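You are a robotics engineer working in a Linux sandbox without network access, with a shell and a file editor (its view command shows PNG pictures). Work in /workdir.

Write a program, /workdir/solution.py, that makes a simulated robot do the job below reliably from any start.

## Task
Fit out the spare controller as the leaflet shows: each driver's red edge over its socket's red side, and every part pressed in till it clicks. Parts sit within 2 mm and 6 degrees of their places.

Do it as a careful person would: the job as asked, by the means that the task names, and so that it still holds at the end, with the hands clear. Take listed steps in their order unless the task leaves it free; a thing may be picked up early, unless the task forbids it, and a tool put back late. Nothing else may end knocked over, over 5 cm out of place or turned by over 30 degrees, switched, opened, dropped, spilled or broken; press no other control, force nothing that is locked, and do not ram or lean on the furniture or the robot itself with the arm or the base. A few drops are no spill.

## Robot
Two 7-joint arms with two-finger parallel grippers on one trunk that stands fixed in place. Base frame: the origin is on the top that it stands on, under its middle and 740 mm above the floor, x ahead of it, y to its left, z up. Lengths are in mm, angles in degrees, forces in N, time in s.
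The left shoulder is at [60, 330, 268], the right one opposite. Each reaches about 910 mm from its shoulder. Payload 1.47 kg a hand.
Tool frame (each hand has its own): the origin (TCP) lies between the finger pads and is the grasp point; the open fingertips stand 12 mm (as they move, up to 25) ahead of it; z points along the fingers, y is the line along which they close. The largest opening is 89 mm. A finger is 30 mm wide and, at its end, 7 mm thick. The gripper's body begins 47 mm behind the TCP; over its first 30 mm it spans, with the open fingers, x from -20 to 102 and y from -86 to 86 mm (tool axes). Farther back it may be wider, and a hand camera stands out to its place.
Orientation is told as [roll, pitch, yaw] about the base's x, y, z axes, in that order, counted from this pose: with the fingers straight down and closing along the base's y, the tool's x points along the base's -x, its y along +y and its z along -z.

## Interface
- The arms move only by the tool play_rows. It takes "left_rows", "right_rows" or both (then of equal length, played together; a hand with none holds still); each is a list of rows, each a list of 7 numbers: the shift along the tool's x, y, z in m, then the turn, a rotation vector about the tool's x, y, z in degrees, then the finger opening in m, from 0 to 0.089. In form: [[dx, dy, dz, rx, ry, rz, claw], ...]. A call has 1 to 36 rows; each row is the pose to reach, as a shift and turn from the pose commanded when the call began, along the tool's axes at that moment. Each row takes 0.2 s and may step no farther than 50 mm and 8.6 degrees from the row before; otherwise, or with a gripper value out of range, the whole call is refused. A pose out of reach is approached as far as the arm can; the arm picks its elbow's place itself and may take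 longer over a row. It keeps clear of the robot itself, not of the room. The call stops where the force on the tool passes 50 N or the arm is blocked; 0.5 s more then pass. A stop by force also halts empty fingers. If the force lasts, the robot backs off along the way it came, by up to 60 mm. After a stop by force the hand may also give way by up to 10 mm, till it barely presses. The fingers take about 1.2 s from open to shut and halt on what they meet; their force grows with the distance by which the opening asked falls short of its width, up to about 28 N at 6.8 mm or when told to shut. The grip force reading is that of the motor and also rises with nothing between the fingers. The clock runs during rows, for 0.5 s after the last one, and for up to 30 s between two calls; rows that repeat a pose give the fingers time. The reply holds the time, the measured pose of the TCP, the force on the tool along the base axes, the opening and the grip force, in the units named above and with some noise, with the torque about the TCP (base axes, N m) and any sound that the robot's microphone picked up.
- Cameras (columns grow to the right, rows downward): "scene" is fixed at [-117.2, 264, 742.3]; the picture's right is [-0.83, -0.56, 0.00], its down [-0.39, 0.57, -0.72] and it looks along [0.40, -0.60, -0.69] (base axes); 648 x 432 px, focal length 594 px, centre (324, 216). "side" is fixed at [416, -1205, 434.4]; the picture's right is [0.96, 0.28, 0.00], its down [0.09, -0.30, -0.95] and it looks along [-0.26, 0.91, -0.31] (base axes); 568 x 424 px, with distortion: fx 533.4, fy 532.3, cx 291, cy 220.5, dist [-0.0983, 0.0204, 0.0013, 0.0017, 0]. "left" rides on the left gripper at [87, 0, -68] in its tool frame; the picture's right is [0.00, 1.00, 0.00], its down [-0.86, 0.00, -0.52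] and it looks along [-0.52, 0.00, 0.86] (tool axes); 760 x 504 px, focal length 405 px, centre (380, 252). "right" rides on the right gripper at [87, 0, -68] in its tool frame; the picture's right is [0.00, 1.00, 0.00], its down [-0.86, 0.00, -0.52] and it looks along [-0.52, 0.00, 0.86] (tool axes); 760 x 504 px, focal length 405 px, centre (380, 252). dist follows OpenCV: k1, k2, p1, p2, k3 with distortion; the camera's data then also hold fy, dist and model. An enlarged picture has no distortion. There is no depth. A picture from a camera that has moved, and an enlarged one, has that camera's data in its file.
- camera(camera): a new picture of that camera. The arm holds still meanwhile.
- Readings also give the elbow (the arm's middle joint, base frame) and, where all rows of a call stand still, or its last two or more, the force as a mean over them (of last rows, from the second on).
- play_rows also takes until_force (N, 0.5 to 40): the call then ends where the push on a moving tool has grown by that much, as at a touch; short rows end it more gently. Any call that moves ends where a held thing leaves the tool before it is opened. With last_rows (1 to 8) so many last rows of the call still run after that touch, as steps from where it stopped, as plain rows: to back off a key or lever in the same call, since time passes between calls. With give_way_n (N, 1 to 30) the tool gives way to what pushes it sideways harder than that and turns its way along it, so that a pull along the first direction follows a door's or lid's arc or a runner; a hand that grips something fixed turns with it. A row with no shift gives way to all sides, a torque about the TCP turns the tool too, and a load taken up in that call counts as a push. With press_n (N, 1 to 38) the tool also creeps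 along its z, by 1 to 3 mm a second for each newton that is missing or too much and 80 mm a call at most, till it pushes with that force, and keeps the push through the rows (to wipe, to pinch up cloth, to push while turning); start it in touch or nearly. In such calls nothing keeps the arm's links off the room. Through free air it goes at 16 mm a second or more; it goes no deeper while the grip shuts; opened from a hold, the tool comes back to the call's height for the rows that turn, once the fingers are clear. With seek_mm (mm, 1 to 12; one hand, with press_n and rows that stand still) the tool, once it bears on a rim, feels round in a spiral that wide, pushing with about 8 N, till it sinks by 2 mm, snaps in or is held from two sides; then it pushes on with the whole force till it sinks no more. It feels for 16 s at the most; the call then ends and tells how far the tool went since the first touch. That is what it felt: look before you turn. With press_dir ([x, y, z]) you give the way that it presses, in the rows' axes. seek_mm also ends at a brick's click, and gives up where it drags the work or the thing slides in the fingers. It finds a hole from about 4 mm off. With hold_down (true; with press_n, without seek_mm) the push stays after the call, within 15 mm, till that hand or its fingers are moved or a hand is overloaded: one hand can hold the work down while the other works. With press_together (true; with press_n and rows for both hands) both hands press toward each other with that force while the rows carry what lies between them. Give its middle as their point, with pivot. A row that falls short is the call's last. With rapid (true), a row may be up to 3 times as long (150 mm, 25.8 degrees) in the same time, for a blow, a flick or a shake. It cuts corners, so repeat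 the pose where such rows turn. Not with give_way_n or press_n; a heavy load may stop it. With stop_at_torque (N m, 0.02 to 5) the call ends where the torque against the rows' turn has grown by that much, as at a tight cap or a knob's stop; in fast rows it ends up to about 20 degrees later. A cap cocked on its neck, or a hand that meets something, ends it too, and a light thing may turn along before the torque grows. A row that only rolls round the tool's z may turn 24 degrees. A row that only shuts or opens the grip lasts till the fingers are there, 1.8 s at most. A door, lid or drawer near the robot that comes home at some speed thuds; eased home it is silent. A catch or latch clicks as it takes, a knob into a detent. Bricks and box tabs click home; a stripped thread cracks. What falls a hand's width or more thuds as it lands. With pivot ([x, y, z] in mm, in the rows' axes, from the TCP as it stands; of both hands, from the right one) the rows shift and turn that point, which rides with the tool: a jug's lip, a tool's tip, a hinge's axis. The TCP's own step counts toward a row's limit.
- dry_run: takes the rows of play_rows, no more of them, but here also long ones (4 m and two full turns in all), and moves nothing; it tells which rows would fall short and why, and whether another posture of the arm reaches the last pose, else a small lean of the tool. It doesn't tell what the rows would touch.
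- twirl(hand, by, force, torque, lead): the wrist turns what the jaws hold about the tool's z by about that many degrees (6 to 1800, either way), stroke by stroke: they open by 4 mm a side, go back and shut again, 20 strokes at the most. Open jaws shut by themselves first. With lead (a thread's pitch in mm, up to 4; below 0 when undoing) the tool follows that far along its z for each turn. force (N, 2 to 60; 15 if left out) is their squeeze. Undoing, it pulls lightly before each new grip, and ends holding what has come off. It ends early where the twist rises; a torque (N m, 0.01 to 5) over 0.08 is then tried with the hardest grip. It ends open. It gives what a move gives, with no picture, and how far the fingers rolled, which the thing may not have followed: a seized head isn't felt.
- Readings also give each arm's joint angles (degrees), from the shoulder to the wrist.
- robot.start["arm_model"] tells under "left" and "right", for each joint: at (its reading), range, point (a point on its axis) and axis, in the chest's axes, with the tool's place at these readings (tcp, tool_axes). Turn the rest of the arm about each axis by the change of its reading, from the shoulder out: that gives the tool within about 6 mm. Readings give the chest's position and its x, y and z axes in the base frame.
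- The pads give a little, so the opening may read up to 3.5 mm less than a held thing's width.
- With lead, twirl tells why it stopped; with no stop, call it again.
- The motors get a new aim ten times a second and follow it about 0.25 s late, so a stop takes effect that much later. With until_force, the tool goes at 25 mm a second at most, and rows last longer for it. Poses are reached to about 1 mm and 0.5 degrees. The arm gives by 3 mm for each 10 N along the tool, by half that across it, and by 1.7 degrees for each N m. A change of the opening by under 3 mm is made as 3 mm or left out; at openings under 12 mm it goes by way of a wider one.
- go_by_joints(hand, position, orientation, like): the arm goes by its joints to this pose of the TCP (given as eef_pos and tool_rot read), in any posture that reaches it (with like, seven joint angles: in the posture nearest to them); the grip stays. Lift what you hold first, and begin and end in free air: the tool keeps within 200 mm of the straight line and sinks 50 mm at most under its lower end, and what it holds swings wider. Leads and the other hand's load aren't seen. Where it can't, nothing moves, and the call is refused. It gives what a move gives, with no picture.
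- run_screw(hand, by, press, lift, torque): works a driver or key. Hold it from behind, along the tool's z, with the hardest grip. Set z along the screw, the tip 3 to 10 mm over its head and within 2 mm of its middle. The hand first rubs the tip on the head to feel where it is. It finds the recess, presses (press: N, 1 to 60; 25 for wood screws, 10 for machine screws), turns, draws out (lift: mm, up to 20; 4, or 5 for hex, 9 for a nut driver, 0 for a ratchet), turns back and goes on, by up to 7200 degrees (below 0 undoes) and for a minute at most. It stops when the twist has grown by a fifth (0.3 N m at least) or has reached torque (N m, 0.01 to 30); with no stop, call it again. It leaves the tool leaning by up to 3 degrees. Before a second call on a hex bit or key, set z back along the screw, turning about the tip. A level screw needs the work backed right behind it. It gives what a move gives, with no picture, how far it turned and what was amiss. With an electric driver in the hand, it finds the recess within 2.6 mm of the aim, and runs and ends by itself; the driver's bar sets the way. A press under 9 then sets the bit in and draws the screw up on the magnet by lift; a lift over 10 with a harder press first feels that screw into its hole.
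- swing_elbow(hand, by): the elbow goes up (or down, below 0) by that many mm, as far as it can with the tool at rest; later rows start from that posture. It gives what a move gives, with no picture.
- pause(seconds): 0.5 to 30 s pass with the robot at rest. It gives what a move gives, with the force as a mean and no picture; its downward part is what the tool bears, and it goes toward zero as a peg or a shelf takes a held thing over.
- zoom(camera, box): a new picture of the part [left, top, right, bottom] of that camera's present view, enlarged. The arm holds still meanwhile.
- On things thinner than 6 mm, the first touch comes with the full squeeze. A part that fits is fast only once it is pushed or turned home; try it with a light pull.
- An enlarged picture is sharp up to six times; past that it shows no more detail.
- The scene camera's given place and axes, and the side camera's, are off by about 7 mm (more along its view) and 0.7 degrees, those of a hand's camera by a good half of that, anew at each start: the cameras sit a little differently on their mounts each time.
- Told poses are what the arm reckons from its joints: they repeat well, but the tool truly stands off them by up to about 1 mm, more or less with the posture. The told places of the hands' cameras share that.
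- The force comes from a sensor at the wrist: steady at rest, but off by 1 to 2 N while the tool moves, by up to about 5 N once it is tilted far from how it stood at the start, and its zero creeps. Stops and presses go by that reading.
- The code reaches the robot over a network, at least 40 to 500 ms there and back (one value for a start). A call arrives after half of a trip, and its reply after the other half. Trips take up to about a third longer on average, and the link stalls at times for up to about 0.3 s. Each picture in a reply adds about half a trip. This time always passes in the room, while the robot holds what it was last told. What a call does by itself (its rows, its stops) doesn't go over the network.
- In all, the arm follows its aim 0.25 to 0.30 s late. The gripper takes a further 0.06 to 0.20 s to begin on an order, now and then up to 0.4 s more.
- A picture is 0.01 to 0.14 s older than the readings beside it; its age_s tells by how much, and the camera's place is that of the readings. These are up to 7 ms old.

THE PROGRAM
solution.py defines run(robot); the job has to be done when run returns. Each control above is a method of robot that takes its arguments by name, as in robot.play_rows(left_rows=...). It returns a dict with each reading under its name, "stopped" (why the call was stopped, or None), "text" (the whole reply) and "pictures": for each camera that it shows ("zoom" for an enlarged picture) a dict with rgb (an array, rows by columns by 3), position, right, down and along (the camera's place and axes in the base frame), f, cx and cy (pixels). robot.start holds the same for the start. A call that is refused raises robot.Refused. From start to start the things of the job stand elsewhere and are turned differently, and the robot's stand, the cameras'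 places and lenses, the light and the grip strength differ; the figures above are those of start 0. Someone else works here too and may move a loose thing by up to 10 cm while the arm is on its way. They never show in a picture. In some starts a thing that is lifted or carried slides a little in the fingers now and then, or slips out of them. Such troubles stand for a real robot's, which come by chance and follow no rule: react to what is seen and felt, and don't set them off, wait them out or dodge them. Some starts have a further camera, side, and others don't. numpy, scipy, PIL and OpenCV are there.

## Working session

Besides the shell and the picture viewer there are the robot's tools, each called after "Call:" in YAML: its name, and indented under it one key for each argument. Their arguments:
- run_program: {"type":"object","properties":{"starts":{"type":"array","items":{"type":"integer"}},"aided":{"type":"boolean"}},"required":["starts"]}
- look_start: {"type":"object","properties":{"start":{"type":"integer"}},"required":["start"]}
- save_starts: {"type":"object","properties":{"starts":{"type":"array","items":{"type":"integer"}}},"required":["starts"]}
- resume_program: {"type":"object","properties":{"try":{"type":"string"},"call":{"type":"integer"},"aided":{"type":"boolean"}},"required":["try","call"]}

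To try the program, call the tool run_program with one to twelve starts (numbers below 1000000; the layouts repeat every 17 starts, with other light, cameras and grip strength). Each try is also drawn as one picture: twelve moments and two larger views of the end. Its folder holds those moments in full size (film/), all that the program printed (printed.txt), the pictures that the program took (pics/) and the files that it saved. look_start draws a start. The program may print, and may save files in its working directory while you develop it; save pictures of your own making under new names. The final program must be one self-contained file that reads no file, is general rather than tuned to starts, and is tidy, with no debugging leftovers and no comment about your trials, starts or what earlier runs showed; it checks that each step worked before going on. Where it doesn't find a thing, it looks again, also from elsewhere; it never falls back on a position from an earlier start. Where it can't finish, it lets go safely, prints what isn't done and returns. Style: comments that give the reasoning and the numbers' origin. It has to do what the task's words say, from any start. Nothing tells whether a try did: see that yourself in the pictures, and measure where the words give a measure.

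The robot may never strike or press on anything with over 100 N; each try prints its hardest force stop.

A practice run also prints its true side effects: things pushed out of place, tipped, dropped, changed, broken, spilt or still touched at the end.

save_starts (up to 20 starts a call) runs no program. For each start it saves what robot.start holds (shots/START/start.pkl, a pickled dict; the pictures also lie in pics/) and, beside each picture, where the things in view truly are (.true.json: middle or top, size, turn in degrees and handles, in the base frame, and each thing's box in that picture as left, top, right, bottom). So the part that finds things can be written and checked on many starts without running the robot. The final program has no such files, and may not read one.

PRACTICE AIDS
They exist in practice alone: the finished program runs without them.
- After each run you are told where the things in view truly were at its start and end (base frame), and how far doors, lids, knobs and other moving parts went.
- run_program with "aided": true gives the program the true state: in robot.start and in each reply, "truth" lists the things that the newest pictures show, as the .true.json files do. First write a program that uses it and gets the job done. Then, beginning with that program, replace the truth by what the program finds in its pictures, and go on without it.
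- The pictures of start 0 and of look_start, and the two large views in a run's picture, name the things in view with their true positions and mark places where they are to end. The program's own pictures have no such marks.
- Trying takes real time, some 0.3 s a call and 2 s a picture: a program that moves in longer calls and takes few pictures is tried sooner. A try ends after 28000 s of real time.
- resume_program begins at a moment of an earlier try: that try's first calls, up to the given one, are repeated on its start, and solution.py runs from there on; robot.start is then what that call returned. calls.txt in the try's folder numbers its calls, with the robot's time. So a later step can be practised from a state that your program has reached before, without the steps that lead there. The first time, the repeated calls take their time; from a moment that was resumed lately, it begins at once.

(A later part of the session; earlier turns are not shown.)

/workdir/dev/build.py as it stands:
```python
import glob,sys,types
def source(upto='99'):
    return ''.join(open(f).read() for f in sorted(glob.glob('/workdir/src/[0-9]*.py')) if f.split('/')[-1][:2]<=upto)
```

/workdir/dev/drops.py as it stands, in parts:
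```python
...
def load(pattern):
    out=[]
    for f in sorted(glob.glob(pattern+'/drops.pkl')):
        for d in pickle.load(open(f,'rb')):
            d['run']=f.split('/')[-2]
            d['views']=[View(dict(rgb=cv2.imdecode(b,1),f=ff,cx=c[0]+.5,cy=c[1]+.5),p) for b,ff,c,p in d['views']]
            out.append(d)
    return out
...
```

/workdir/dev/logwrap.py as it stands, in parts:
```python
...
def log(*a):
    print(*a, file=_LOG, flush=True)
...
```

Call:
run_program:
  starts: [4,7,11]

```text
start 4: the program ran to its end; ended at 262 s after 194 calls; force stops 0; side effects: none; picture: runs/029_start4/film.png
truly, at the start (base frame, mm): blue stepper driver middle [193.0, -248.0, 16.0], turned -95.0 degrees; blue stepper driver middle [249.0, -203.0, 16.0], turned -95.0 degrees; blue stepper driver middle [297.0, -257.0, 16.0], turned -95.0 degrees; gold stepper driver middle [245.0, -252.0, 16.0], turned -95.0 degrees; gold stepper driver middle [198.0, -198.0, 16.0], turned -95.0 degrees; red fuse middle [336.0, -573.0, 15.0], turned -92.0 degrees; blue fuse middle [244.0, -569.0, 15.0], turned -92.0 degrees; yellow fuse middle [290.0, -571.0, 15.0], turned -92.0 degrees; bed relay middle [382.0, -575.0, 22.0], turned -92.0 degrees; fan bridge middle [375.0, -411.0, 22.0], turned -99.0 degrees; carriage leaflet middle [549.0, 88.0, 133.0], turned -90.0 degrees; thumb nut middle [266.0, 60.0, 41.0], turned -90.0 degrees; thumb nut middle [266.0, 116.0, 41.0], turned -90.0 degrees; carriage wheel middle [266.0, 60.0, 19.0], turned -90.0 degrees; front plate middle [236.0, 88.0, 38.0], turned -90.0 degrees; carriage wheel middle [230.0, -112.0, 17.0], turned -90.0 degrees
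truly, at the end (base frame, mm): blue stepper driver middle [193.0, -248.0, 16.0], turned -95.0 degrees; blue stepper driver middle [249.0, -203.0, 16.0], turned -95.0 degrees; blue stepper driver middle [297.0, -257.0, 16.0], turned -95.0 degrees; gold stepper driver middle [245.0, -252.0, 16.0], turned -95.0 degrees; gold stepper driver middle [198.0, -198.0, 16.0], turned -95.0 degrees; red fuse middle [336.0, -573.0, 15.0], turned -92.0 degrees; blue fuse middle [244.0, -569.0, 15.0], turned -92.0 degrees; yellow fuse middle [290.0, -571.0, 15.0], turned -92.0 degrees; bed relay middle [247.0, -525.0, 8.0], turned 132.0 degrees; fan bridge middle [277.0, -405.0, 36.0], turned -90.0 degrees; carriage leaflet middle [549.0, 88.0, 133.0], turned -90.0 degrees; thumb nut middle [266.0, 60.0, 41.0], turned -90.0 degrees; antistatic mat middle [247.0, -227.0, 2.0], turned -95.0 degrees; thumb nut middle [266.0, 116.0, 41.0], turned -90.0 degrees; carriage wheel middle [266.0, 60.0, 19.0], turned -90.0 degrees; front plate middle [236.0, 88.0, 38.0], turned -90.0 degrees
relay in its socket: it slipped out of the fingers
relay in its socket: the fingers met something on their way down
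relay in its socket: the fingers met something on their way down
relay in its socket: the fingers met something on their way down
fan bridge in its posts: it is no longer where it was seen
fan bridge in its posts: it slipped out of the fingers
['fan bridge ']

start 7: the program ran to its end; ended at 606 s after 380 calls; force stops 0; side effects: none; picture: runs/029_start7/film.png
truly, at the start (base frame, mm): blue stepper driver middle [180.0, -141.0, 16.0], turned -101.0 degrees; blue stepper driver middle [241.0, -102.0, 16.0], turned -101.0 degrees; blue stepper driver middle [282.0, -161.0, 16.0], turned -101.0 degrees; gold stepper driver middle [231.0, -151.0, 16.0], turned -101.0 degrees; gold stepper driver middle [189.0, -92.0, 16.0], turned -101.0 degrees; red fuse middle [307.0, -525.0, 15.0], turned -114.0 degrees; blue fuse middle [223.0, -487.0, 15.0], turned -114.0 degrees; yellow fuse middle [265.0, -506.0, 15.0], turned -114.0 degrees; bed relay middle [349.0, -544.0, 22.0], turned -114.0 degrees; fan bridge middle [331.0, -320.0, 22.0], turned -88.0 degrees; carriage leaflet middle [549.0, 188.0, 133.0], turned -90.0 degrees; carriage wheel middle [230.0, -12.0, 17.0], turned -90.0 degrees; thumb nut middle [266.0, 160.0, 41.0], turned -90.0 degrees; wheel stand middle [230.0, -12.0, 9.0], turned -90.0 degrees; carriage wheel middle [266.0, 160.0, 19.0], turned -90.0 degrees; antistatic mat middle [236.0, -127.0, 2.0], turned -101.0 degrees
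truly, at the end (base frame, mm): blue stepper driver middle [180.0, -141.0, 16.0], turned -101.0 degrees; blue stepper driver middle [241.0, -102.0, 16.0], turned -101.0 degrees; blue stepper driver middle [282.0, -161.0, 16.0], turned -101.0 degrees; gold stepper driver middle [231.0, -151.0, 16.0], turned -101.0 degrees; gold stepper driver middle [189.0, -92.0, 16.0], turned -101.0 degrees; red fuse middle [307.0, -525.0, 15.0], turned -114.0 degrees; blue fuse middle [223.0, -487.0, 15.0], turned -114.0 degrees; yellow fuse middle [265.0, -506.0, 15.0], turned -114.0 degrees; bed relay middle [269.0, -600.0, 8.0], turned -121.0 degrees; fan bridge middle [277.0, -305.0, 36.0], turned -90.0 degrees; carriage leaflet middle [549.0, 188.0, 133.0], turned -90.0 degrees; carriage wheel middle [230.0, -12.0, 17.0], turned -90.0 degrees; thumb nut middle [266.0, 160.0, 41.0], turned -90.0 degrees; wheel stand middle [230.0, -12.0, 9.0], turned -90.0 degrees; carriage wheel middle [266.0, 160.0, 19.0], turned -90.0 degrees; antistatic mat middle [236.0, -127.0, 2.0], turned -101.0 degrees
relay in its socket: it slipped out of the fingers
relay in its socket: it slipped out of the fingers
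relay in its socket: the fingers did not close on it
relay in its socket: it is out of reach
fan bridge in its posts: it slipped out of the fingers
['fan bridge ']

start 11: the program ran to its end; ended at 1107 s after 698 calls; force stops 0; side effects: bed relay on the floor; picture: runs/029_start11/film.png
truly, at the start (base frame, mm): blue stepper driver middle [237.0, -239.0, 16.0], turned -103.0 degrees; blue stepper driver middle [299.0, -202.0, 16.0], turned -103.0 degrees; blue stepper driver middle [338.0, -262.0, 16.0], turned -103.0 degrees; gold stepper driver middle [287.0, -250.0, 16.0], turned -103.0 degrees; gold stepper driver middle [248.0, -190.0, 16.0], turned -103.0 degrees; red fuse middle [343.0, -568.0, 15.0], turned -73.0 degrees; blue fuse middle [255.0, -596.0, 15.0], turned -73.0 degrees; yellow fuse middle [299.0, -582.0, 15.0], turned -73.0 degrees; bed relay middle [387.0, -555.0, 22.0], turned -73.0 degrees; fan bridge middle [353.0, -401.0, 22.0], turned -94.0 degrees; carriage leaflet middle [549.0, 88.0, 133.0], turned -90.0 degrees; thumb nut middle [266.0, 60.0, 41.0], turned -90.0 degrees; carriage wheel middle [266.0, 60.0, 19.0], turned -90.0 degrees; thumb nut middle [266.0, 116.0, 41.0], turned -90.0 degrees; front plate middle [236.0, 88.0, 38.0], turned -90.0 degrees; carriage wheel middle [230.0, -112.0, 17.0], turned -90.0 degrees
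truly, at the end (base frame, mm): blue stepper driver middle [237.0, -239.0, 16.0], turned -103.0 degrees; blue stepper driver middle [299.0, -202.0, 16.0], turned -103.0 degrees; blue stepper driver middle [338.0, -262.0, 16.0], turned -103.0 degrees; gold stepper driver middle [287.0, -250.0, 16.0], turned -103.0 degrees; gold stepper driver middle [248.0, -190.0, 16.0], turned -103.0 degrees; red fuse middle [347.0, -564.0, 15.0], turned -73.0 degrees; blue fuse middle [259.0, -591.0, 15.0], turned -73.0 degrees; yellow fuse middle [303.0, -578.0, 15.0], turned -73.0 degrees; bed relay middle [626.0, -223.0, -732.0], turned -109.0 degrees; fan bridge middle [277.0, -405.0, 36.0], turned -90.0 degrees; carriage leaflet middle [549.0, 88.0, 133.0], turned -90.0 degrees; thumb nut middle [266.0, 60.0, 41.0], turned -90.0 degrees; carriage wheel middle [266.0, 60.0, 19.0], turned -90.0 degrees; thumb nut middle [266.0, 116.0, 41.0], turned -90.0 degrees; front plate middle [236.0, 88.0, 38.0], turned -90.0 degrees; carriage wheel middle [230.0, -112.0, 17.0], turned -90.0 degrees
relay in its socket: it slipped out of the fingers
relay in its socket: it slipped out of the fingers
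relay in its socket: it is out of reach
relay in its socket: it is not found
fan bridge in its posts: it is no longer where it was seen
fan bridge in its posts: it slipped out of the fingers
['fan bridge ']
```

```bash
cd /workdir; python3 dev/sum.py runs/029_*
```

```text
== 029_start11 ['fan bridge ']
|relay# S DROP ![fit it slipped out of the fingers #36] L(91°,0.73) FETCH#48 J J J J down J J J J J L(72°,0.31) HUNT#108 L(89°,0.73) FETCH#122 J J down J J J J J L(89°,0.65) FETCH#180 J J J J down L(88°,0.71) TURN_UP#209 J J down DROP thud, thud-0 thud, thud-0 ![fit it slipped out of the fingers #238] L(-1°,0.00) HUNT#250 L(38°,0.37) L(-1°,0.00) L(-1°,0.00) L(12°,0.14) L(59°,0.25) L(31°,0.24) J J J J J ![fit it is out of reach #358] L(-1°,0.00) HUNT#370 L(89°,0.26) L(115°,0.14) L(31°,0.13) L(-1°,0.00) L(20°,0.13) L(10°,0.01) L(112°,0.15) ![fit it is not found #456] |bridge#458 ![fit it is no longer where it was seen #462] S HUNT#491 L(91°,0.19) L(89°,0.19) L(89°,0.61) FETCH#529 down J J J J J L(90°,0.62) FETCH#583 J J J J down L(90°,0.61) TURN_UP#611 J J down DROP ![fit it slipped out of the fingers #638] L(0°,0.76) s0.75 e0.58 s1.01 P *30 s-0.0
== 029_start4 ['fan bridge ']
|relay# S DROP ![fit it slipped out of the fingers #36] L(13°,0.42) HUNT#48 L(90°,0.75) FETCH#62 ![fit the fingers met something on their way down #67] L(90°,0.73) FETCH#79 ![fit the fingers met something on their way down #85] L(90°,0.73) FETCH#97 ![fit the fingers met something on their way down #103] |bridge#105 ![fit it is no longer where it was seen #109] S DROP ![fit it slipped out of the fingers #135] L(0°,0.70) s0.85 e0.58 s1.23 P *29 s0.21
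== 029_start7 ['fan bridge ']
|relay# S DROP ![fit it slipped out of the fingers #36] L(-1°,0.00) HUNT#48 L(90°,0.75) FETCH#62 down L(90°,0.72) TURN_UP#85 J J down DROP ![fit it slipped out of the fingers #114] L(-1°,0.00) HUNT#126 L(63°,0.23) L(86°,0.70) FETCH#150 J J ![fit the fingers did not close on it #160] L(-1°,0.00) HUNT#172 L(134°,0.21) L(12°,0.44) J J J J J J J J ![fit it is out of reach #256] |bridge#258 DROP ![fit it slipped out of the fingers #269] L(41°,0.15) HUNT#281 L(140°,0.16) L(175°,0.18) L(2°,0.22) L(1°,0.67) s0.70 e0.4 s1.06 P *33 s-0.0
```

```bash
cd /workdir && cat > dev/lg.sh <<'E'
# sh dev/lg.sh log.txt FROM TO [width]: compact log between two call numbers
awk -v a=$2 -v b=$3 '/^#[0-9]+ /{n=substr($1,2)+0} n>=a&&n<=b' $1 | sed -E "s/ T=\[[^]]*\]//; s/ g=[-0-9.]*//; s/ t=[0-9.]*//; s/ stop=None//; s/\{'right_rows': '([0-9]+)x\.\.\[[^]]*\]'/{\1/; s/\[?\"right joints allow[^\"]*\",? ?\]?//; s/play_rows //; s/right hand would fall short: //; s/every row is in reach/ok/; s/ +/ /g; s/\(right hand\): the force on the tool changed by as much as was asked; the commanded.*/TOUCH/; s/go_by_joints \{[^}]*\}/JOINTS/" | cut -c1-${4:-170}
E
sh dev/lg.sh runs/029_start4/log.txt 62 68; sh dev/lg.sh runs/029_start4/log.txt 105 126 | grep -v '^#'; python3 dev/show.py runs/029_start4 3 0.5 56 59 62 109
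```

```text
#62 zoom right
 lying pic62 -> [ 252.91 -519.03 7.43][ 31.52 -85.83 35.01] tilt=90 s=0.75 cpu=3.8
<< examine None [ 252.91 -519.03 7.43][ 31.52 -85.83 35.01]
<< hunt None 
>> handy relay in its socket
<< handy False 
>> turnable relay in its socket
<< turnable False 
>> fetch relay in its socket
#63 dry {6} -> 'ok'
#64 {15} p=[247.2, -524.3, 76.7] r=[-0.1, 0.0, 42.8] F=[-0.1, 0.2, 0.7] w=80.0 q=[67, -17, -103, 140, 154, -39, -59] 
#65 {1} p=[247.3, -524.4, 76.2] r=[-0.1, -0.1, 42.8] F=[0.0, 0.2, 0.6] w=34.4 q=[67, -17, -103, 140, 154, -39, -59] 
>> take relay in its socket [ 252.91 -519.03 7.43][ 31.52 -85.83 35.01] [ 246.42 -524.97 31.21][ 65.26 -167.75 -0. ] (3, np.float64(33.34417598842356))
#66 {22, 'until_force': 3} p=[246.3, -525.0, 44.3] r=[-0.1, -0.1, 42.8] F=[0.1, 0.1, 0.5] w=34.4 q=[77, -21, -112, 142, 145, -35, -50] 
#67 {9, 'until_force': 3} p=[247.0, -524.9, 35.2] r=[-0.1, -0.1, 42.8] F=[0.0, 0.1, 0.7] w=34.4 q=[80, -22, -115, 142, 143, -34, -47] stop=stopped in row 8 TOUCH
<< TROUBLE take the fingers met something on their way down
<< TROUBLE fetch the fingers met something on their way down
<< TROUBLE fit the fingers met something on their way down
>> regain
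#68 {1} p=[247.0, -524.9, 35.1] r=[-0.1, -0.1, 42.8] F=[0.1, 0.2, 0.4] w=39.7 q=[80, -22, -115, 142, 143, -34, -47] 
<< regain None 
>> fit fan bridge in its posts
>> handy fan bridge in its posts
<< handy True 
>> pick fan bridge in its posts [ 276.75 -405.19 21.02][-0. 0. 0.11]
 locate pic109 n=6 r=9 -> [ 380.39 -405.79 6.56][ 0.1 -0.12 -9.41] s=0.19 d=[ 5.51 5.49 -0.44] cpu=0.2
<< TROUBLE pick it is no longer where it was seen
<< TROUBLE fit it is no longer where it was seen
>> regain
<< regain None 
>> fit fan bridge in its posts
>> survey
 locate pic116 n=27 r=10 -> [ 249.16 -202.69 9.11][ 0.08 -0. -4.92] s=0.93 d=[ 1.05 1.26 -0.89] cpu=1.2
 locate pic117 n=27 r=10 -> [ 296.72 -257.03 9.3 ][ 0.04 -0. -4.92] s=0.93 d=[ 0.82 0.61 -0.7 ] cpu=1.3
 locate pic118 n=27 r=10 -> [ 192.98 -248.02 8.98][ 0.11 0.01 -4.99] s=0.85 d=[ 0.66 0.74 -1.02] cpu=1.2
 locate pic119 n=27 r=10 -> [ 197.39 -198.27 9.08][ 0.09 0.03 -4.88] s=0.89 d=[ 0.45 0.91 -0.92] cpu=1.2
 locate pic120 n=27 r=10 -> [ 244.91 -252.55 9.19][ 0.04 0.02 -4.96] s=0.89 d=[ 3.28 0.21 -0.81] cpu=1.2
 locate pic121 n=6 r=10 -> [ 382.06 -340.96 7.23][-0.04 -0.12 -8.86] s=0.73 d=[0.35 0.85 0.23] cpu=0.2
 locate pic122 n=2 r=10 -> [ 336.98 -572.26 12.68][ 0.03 0.05 -2.68] s=0.86 d=[ 1.22 -4.68 -0.02] cpu=0.2
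 locate pic123 n=2 r=10 -> [ 245.31 -568.93 12.68][-0. 0.03 -2.41] s=0.88 d=[ 0.68 1.64 -0.02] cpu=0.2
 locate pic124 n=2 r=10 -> [ 291.13 -570.62 12.69][-0.01 -0. -2.85] s=0.82 d=[ 2.29 1.05 -0.01] cpu=0.2
<< survey None 
>> handy fan bridge in its posts
<< handy True 
>> pick fan bridge in its posts [ 276.75 -405.19 21.02][-0. 0. 0.11]
```

View /tmp/s.png

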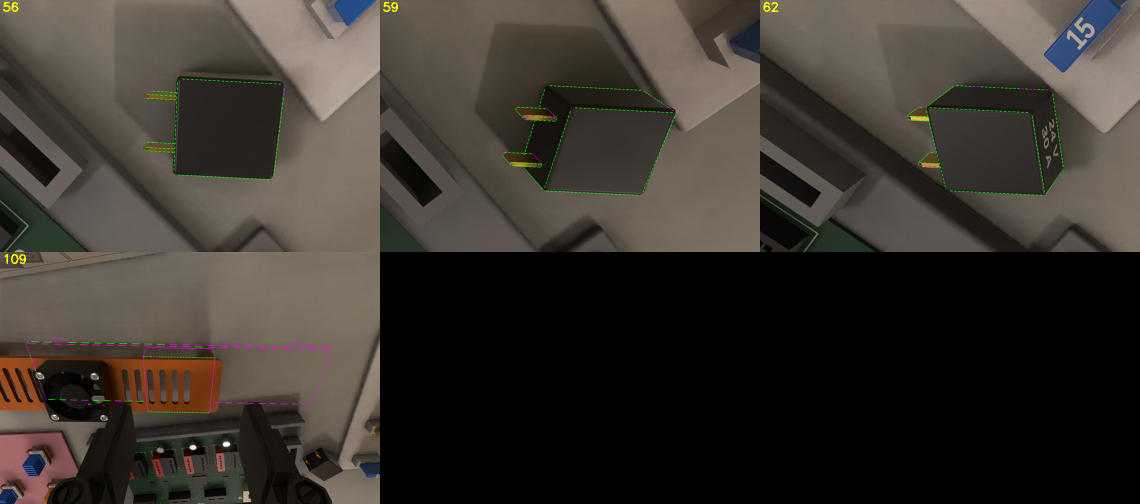

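```bash
cd /workdir && python3 - <<'E'
import pickle,glob
print([(d['truth']['name'][:8],[round(c) for c in d['truth']['centre']],d['truth']['tilt'],round(d['board'][1,3])) for f in glob.glob('runs/026_*/drops.pkl') for d in pickle.load(open(f,'rb')) if 75<abs(d['truth']['centre'][1]-d['board'][1,3])<100 and 190<d['truth']['centre'][0]<310])
E
sh dev/lg.sh runs/029_start7/log.txt 150 160 | grep -v -E "^(<<|>> (handy|turnable))"; echo; sh dev/lg.sh runs/029_start11/log.txt 48 80 150 | grep -v -E "^(<<|>> (handy|turnable))"; python3 dev/show.py runs/029_start7 3 0.5 144 147 150 -166 -169 -172
```

```text
[('red fuse', [203, -491, 20], 161, -405), ('red fuse', [245, -391, 14], 87, -304)]
#150 zoom right
 lying pic150 -> [ 262.15 -541.96 10.33][-23.43 -85.72 -40.59] tilt=86 s=0.70 cpu=3.7
>> fetch relay in its socket
>> face_end [ 255.5 -536.23 10.87]
#151 {10} p=[259.8, -331.1, 330.9] r=[0.0, -0.1, 133.8] F=[0.2, -0.3, -0.3] w=80.0 q=[13, -56, -7, 142, -6, 95, 55] 
#152 JOINTS p=[259.5, -329.7, 330.4] r=[-0.1, -0.1, -179.8] F=[0.4, -0.2, -0.2] w=80.0 q=[0, -56, 0, 142, 0, 94, 0] []
#153 JOINTS p=[255.4, -535.9, 200.0] r=[0.0, 0.1, -99.8] F=[0.5, -0.2, -0.2] w=80.0 q=[24, -70, -53, 149, -49, 90, -80] []
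#154 dry {6} -> 'row 6 (row 6: joint 2, 7 at its end (1 is at the shoulder); short by 20.0 mm and 66.0 degrees; another posture of the arm reaches the last pose)'
#155 dry {6} -> 'ok'
#156 {19} p=[268.2, -549.0, 79.0] r=[0.2, -15.1, 138.4] F=[0.4, 0.0, -0.2] w=80.0 q=[32, -24, -78, 147, -28, 58, 19] 
#157 {1} p=[268.3, -548.8, 79.0] r=[0.2, -15.0, 138.5] F=[0.5, 0.1, -0.1] w=35.9 q=[32, -24, -78, 147, -28, 58, 19] 
>> take relay in its socket [ 262.15 -541.96 10.33][-23.43 -85.72 -40.59] [ 268.47 -547.63 33.56][-162.24 61.21 21.36] (3, np.float64(35.323423304627966))
#158 {22, 'until_force': 3} p=[268.3, -548.2, 46.1] r=[0.2, -15.1, 138.5] F=[0.3, -0.1, -0.3] w=35.9 q=[44, -20, -92, 148, -27, 50, 17] 
#159 {9, 'until_force': 3} p=[268.7, -548.2, 32.6] r=[0.1, -15.1, 138.5] F=[0.4, -0.2, 0.1] w=35.9 q=[51, -20, -100, 149, -29, 48, 18] 
#160 {1} p=[268.8, -548.3, 32.7] r=[0.2, -15.1, 138.5] F=[0.3, 0.0, 0.0] w=0.0 q=[51, -20, -100, 149, -29, 48, 18] 
>> regain

#48 zoom right
 lying pic48 -> [ 307.41 -545.35 7.16][-31.06 -87.11 -34.18] tilt=91 s=0.73 cpu=3.0
>> fetch relay in its socket
>> face_end [ 300.83 -539.51 7.06]
#49 {9} p=[260.6, -330.4, 329.4] r=[-0.1, 0.0, 142.8] F=[-0.1, -0.1, 0.2] w=80.3 q=[55, -33, -32, 125, 163, -84, -113] 
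#50 JOINTS REFUSED it found no way there; nothing moved
#51 JOINTS p=[491.8, -330.7, 553.7] r=[-0.4, 55.2, 179.6] F=[-0.4, -0.3, -1.6] w=80.3 q=[0, -40, 0, 125, 0, 40, 0] []
#52 JOINTS p=[260.1, -329.7, 329.9] r=[-0.1, -0.1, 179.8] F=[0.0, 0.0, 0.1] w=80.3 q=[0, -56, 0, 142, 0, 94, 0] []
#53 JOINTS p=[301.4, -539.3, 200.5] r=[-0.1, 0.3, -100.1] F=[0.2, 0.1, 0.0] w=80.3 q=[31, -60, -57, 144, -47, 83, -79] []
#54 dry {6} -> 'ok'
#55 {10} p=[296.1, -536.2, 73.7] r=[0.0, -0.3, -41.2] F=[0.2, -0.3, 0.2] w=80.3 q=[37, -70, -80, 153, -72, 76, -129] 
#56 {1} p=[296.2, -536.5, 73.8] r=[-0.1, -0.4, -41.3] F=[0.0, -0.1, 0.2] w=34.3 q=[37, -70, -80, 153, -72, 76, -129] 
>> take relay in its socket [ 307.41 -545.35 7.16][-31.06 -87.11 -34.18] [ 296.34 -535.53 29.19][ 63.84 168.3 0. ] (3, np.float64(33.39082878977004))
#57 {22, 'until_force': 3} p=[296.4, -536.4, 41.6] r=[-0.1, -0.4, -41.3] F=[-0.1, 0.0, 0.0] w=34.3 q=[39, -69, -87, 154, -78, 72, -127] 
#58 {9, 'until_force': 3} p=[296.7, -536.7, 29.0] r=[-0.1, -0.4, -41.3] F=[0.0, -0.2, 0.9] w=34.3 q=[40, -69, -90, 154, -81, 71, -126] 
#59 {1} p=[296.6, -536.4, 29.4] r=[-0.1, -0.5, -41.3] F=[0.5, -0.5, 1.8] w=22.0 q=[40, -69, -90, 154, -81, 71, -126] 
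#60 {5} p=[296.2, -536.0, 40.5] r=[-0.1, -0.4, -41.3] F=[-0.1, 0.1, 0.0] w=22.0 q=[39, -69, -87, 154, -79, 73, -127] 
>> put_down relay in its socket list
#61 dry {4} -> 'row 2, 3, 4 (row 2: joint 2, 7 at its end (1 is at the shoulder); short by 70.0 mm and 74.0 degrees; another posture of the arm reache
#62 dry {4} -> 'row 2, 3, 4 (row 2: joint 2, 7 at its end (1 is at the shoulder); short by 80.0 mm and 75.0 degrees; another posture of the arm reache
#63 dry {4} -> 'row 2, 3, 4 (row 2: joint 7 at its end (1 is at the shoulder); short by 82.0 mm and 74.0 degrees; another posture of the arm reaches t
#64 dry {4} -> 'row 2, 3, 4 (row 2: joint 7 at its end (1 is at the shoulder); short by 26.0 mm and 16.0 degrees; another posture of the arm reaches t
#65 dry {4} -> 'row 2, 3, 4 (row 2: joint 7 at its end (1 is at the shoulder); short by 33.0 mm and 18.0 degrees; another posture of the arm reaches t
#66 dry {4} -> 'row 2, 3, 4 (row 2: joint 7 at its end (1 is at the shoulder); short by 43.0 mm and 21.0 degrees; another posture of the arm reaches t
#67 dry {4} -> 'ok'
#68 {12} p=[318.5, -641.8, 40.8] r=[-0.2, -0.8, -41.2] F=[0.1, -0.2, 0.0] w=22.0 q=[46, -71, -92, 136, -79, 74, -138] 
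#69 {16, 'until_force': 3} p=[318.6, -641.5, 29.7] r=[-0.2, -0.8, -41.2] F=[0.3, 0.0, 0.0] w=22.0 q=[47, -71, -94, 136, -80, 73, -138] stop=stopped in
>> let_go
#70 {1} p=[318.5, -641.6, 29.7] r=[-0.2, -0.8, -41.2] F=[-0.1, 0.2, 0.2] w=22.0 q=[47, -71, -94, 136, -80, 73, -138] 
#71 {1} p=[318.5, -641.6, 29.7] r=[-0.2, -0.8, -41.2] F=[0.1, -0.1, -0.1] w=30.8 q=[47, -71, -94, 136, -80, 73, -138] 
#72 {4} p=[318.0, -641.7, 62.8] r=[-0.2, -0.8, -41.2] F=[-0.2, -0.1, -0.2] w=30.8 q=[45, -69, -89, 136, -75, 75, -139] 
>> examine relay in its socket [ 322.57 -645.08 7.31]
#73 {1} p=[318.2, -641.7, 62.4] r=[-0.2, -0.8, -41.2] F=[0.1, 0.0, -0.1] w=80.3 q=[45, -69, -89, 136, -75, 75, -139] 
#74 dry {3} -> 'row 2, 3 (row 2: joint 7 at its end (1 is at the shoulder); short by 49.0 mm and 131.0 degrees; another posture of the arm reaches the
#75 dry {3} -> 'row 2, 3 (row 2: joint 7 at its end (1 is at the shoulder); short by 32.0 mm and 131.0 degrees; another posture of the arm reaches the
#76 dry {3} -> 'row 2, 3 (row 2: joint 7 at its end (1 is at the shoulder); short by 20.0 mm and 131.0 degrees; another posture of the arm reaches the
#77 dry {3} -> 'row 2, 3 (row 2: joint 7 at its end (1 is at the shoulder); short by 24.0 mm and 132.0 degrees; another posture of the arm reaches the
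#78 dry {3} -> 'row 2, 3 (row 2: joint 7 at its end (1 is at the shoulder); short by 36.0 mm and 132.0 degrees; another posture of the arm reaches the
#79 dry {3} -> 'row 2, 3 (row 2: joint 7 at its end (1 is at the shoulder); short by 54.0 mm and 132.0 degrees; another posture of the arm reaches the
#80 {12} p=[258.9, -328.6, 327.4] r=[-0.4, -1.0, -41.2] F=[0.1, -0.3, -0.3] w=80.3 q=[42, -63, -20, 142, -19, 99, -109] 
```

View /tmp/s.png

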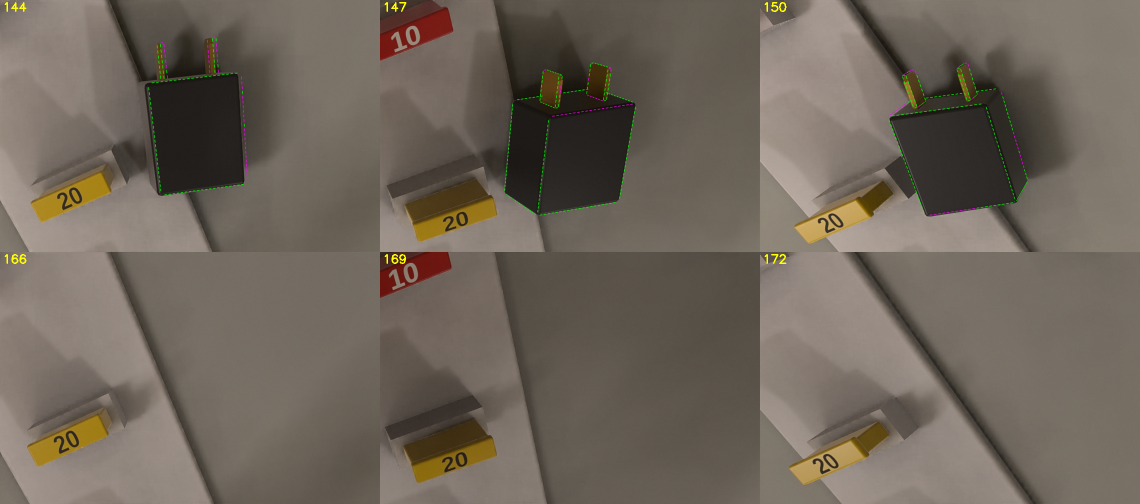

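```bash
cd /workdir && ls && wc -l src/*
```

```text
dev
mont.py
old
ov.py
pics
runs
shots
solution.py
src
start0
   67 src/10_geometry.py
   81 src/20_shapes.py
   67 src/25_models.py
  216 src/30_fitting.py
  256 src/40_hand.py
   71 src/50_parts.py
  114 src/60_search.py
   97 src/62_fallen.py
  134 src/64_grips.py
  531 src/70_job.py
 1634 total
```

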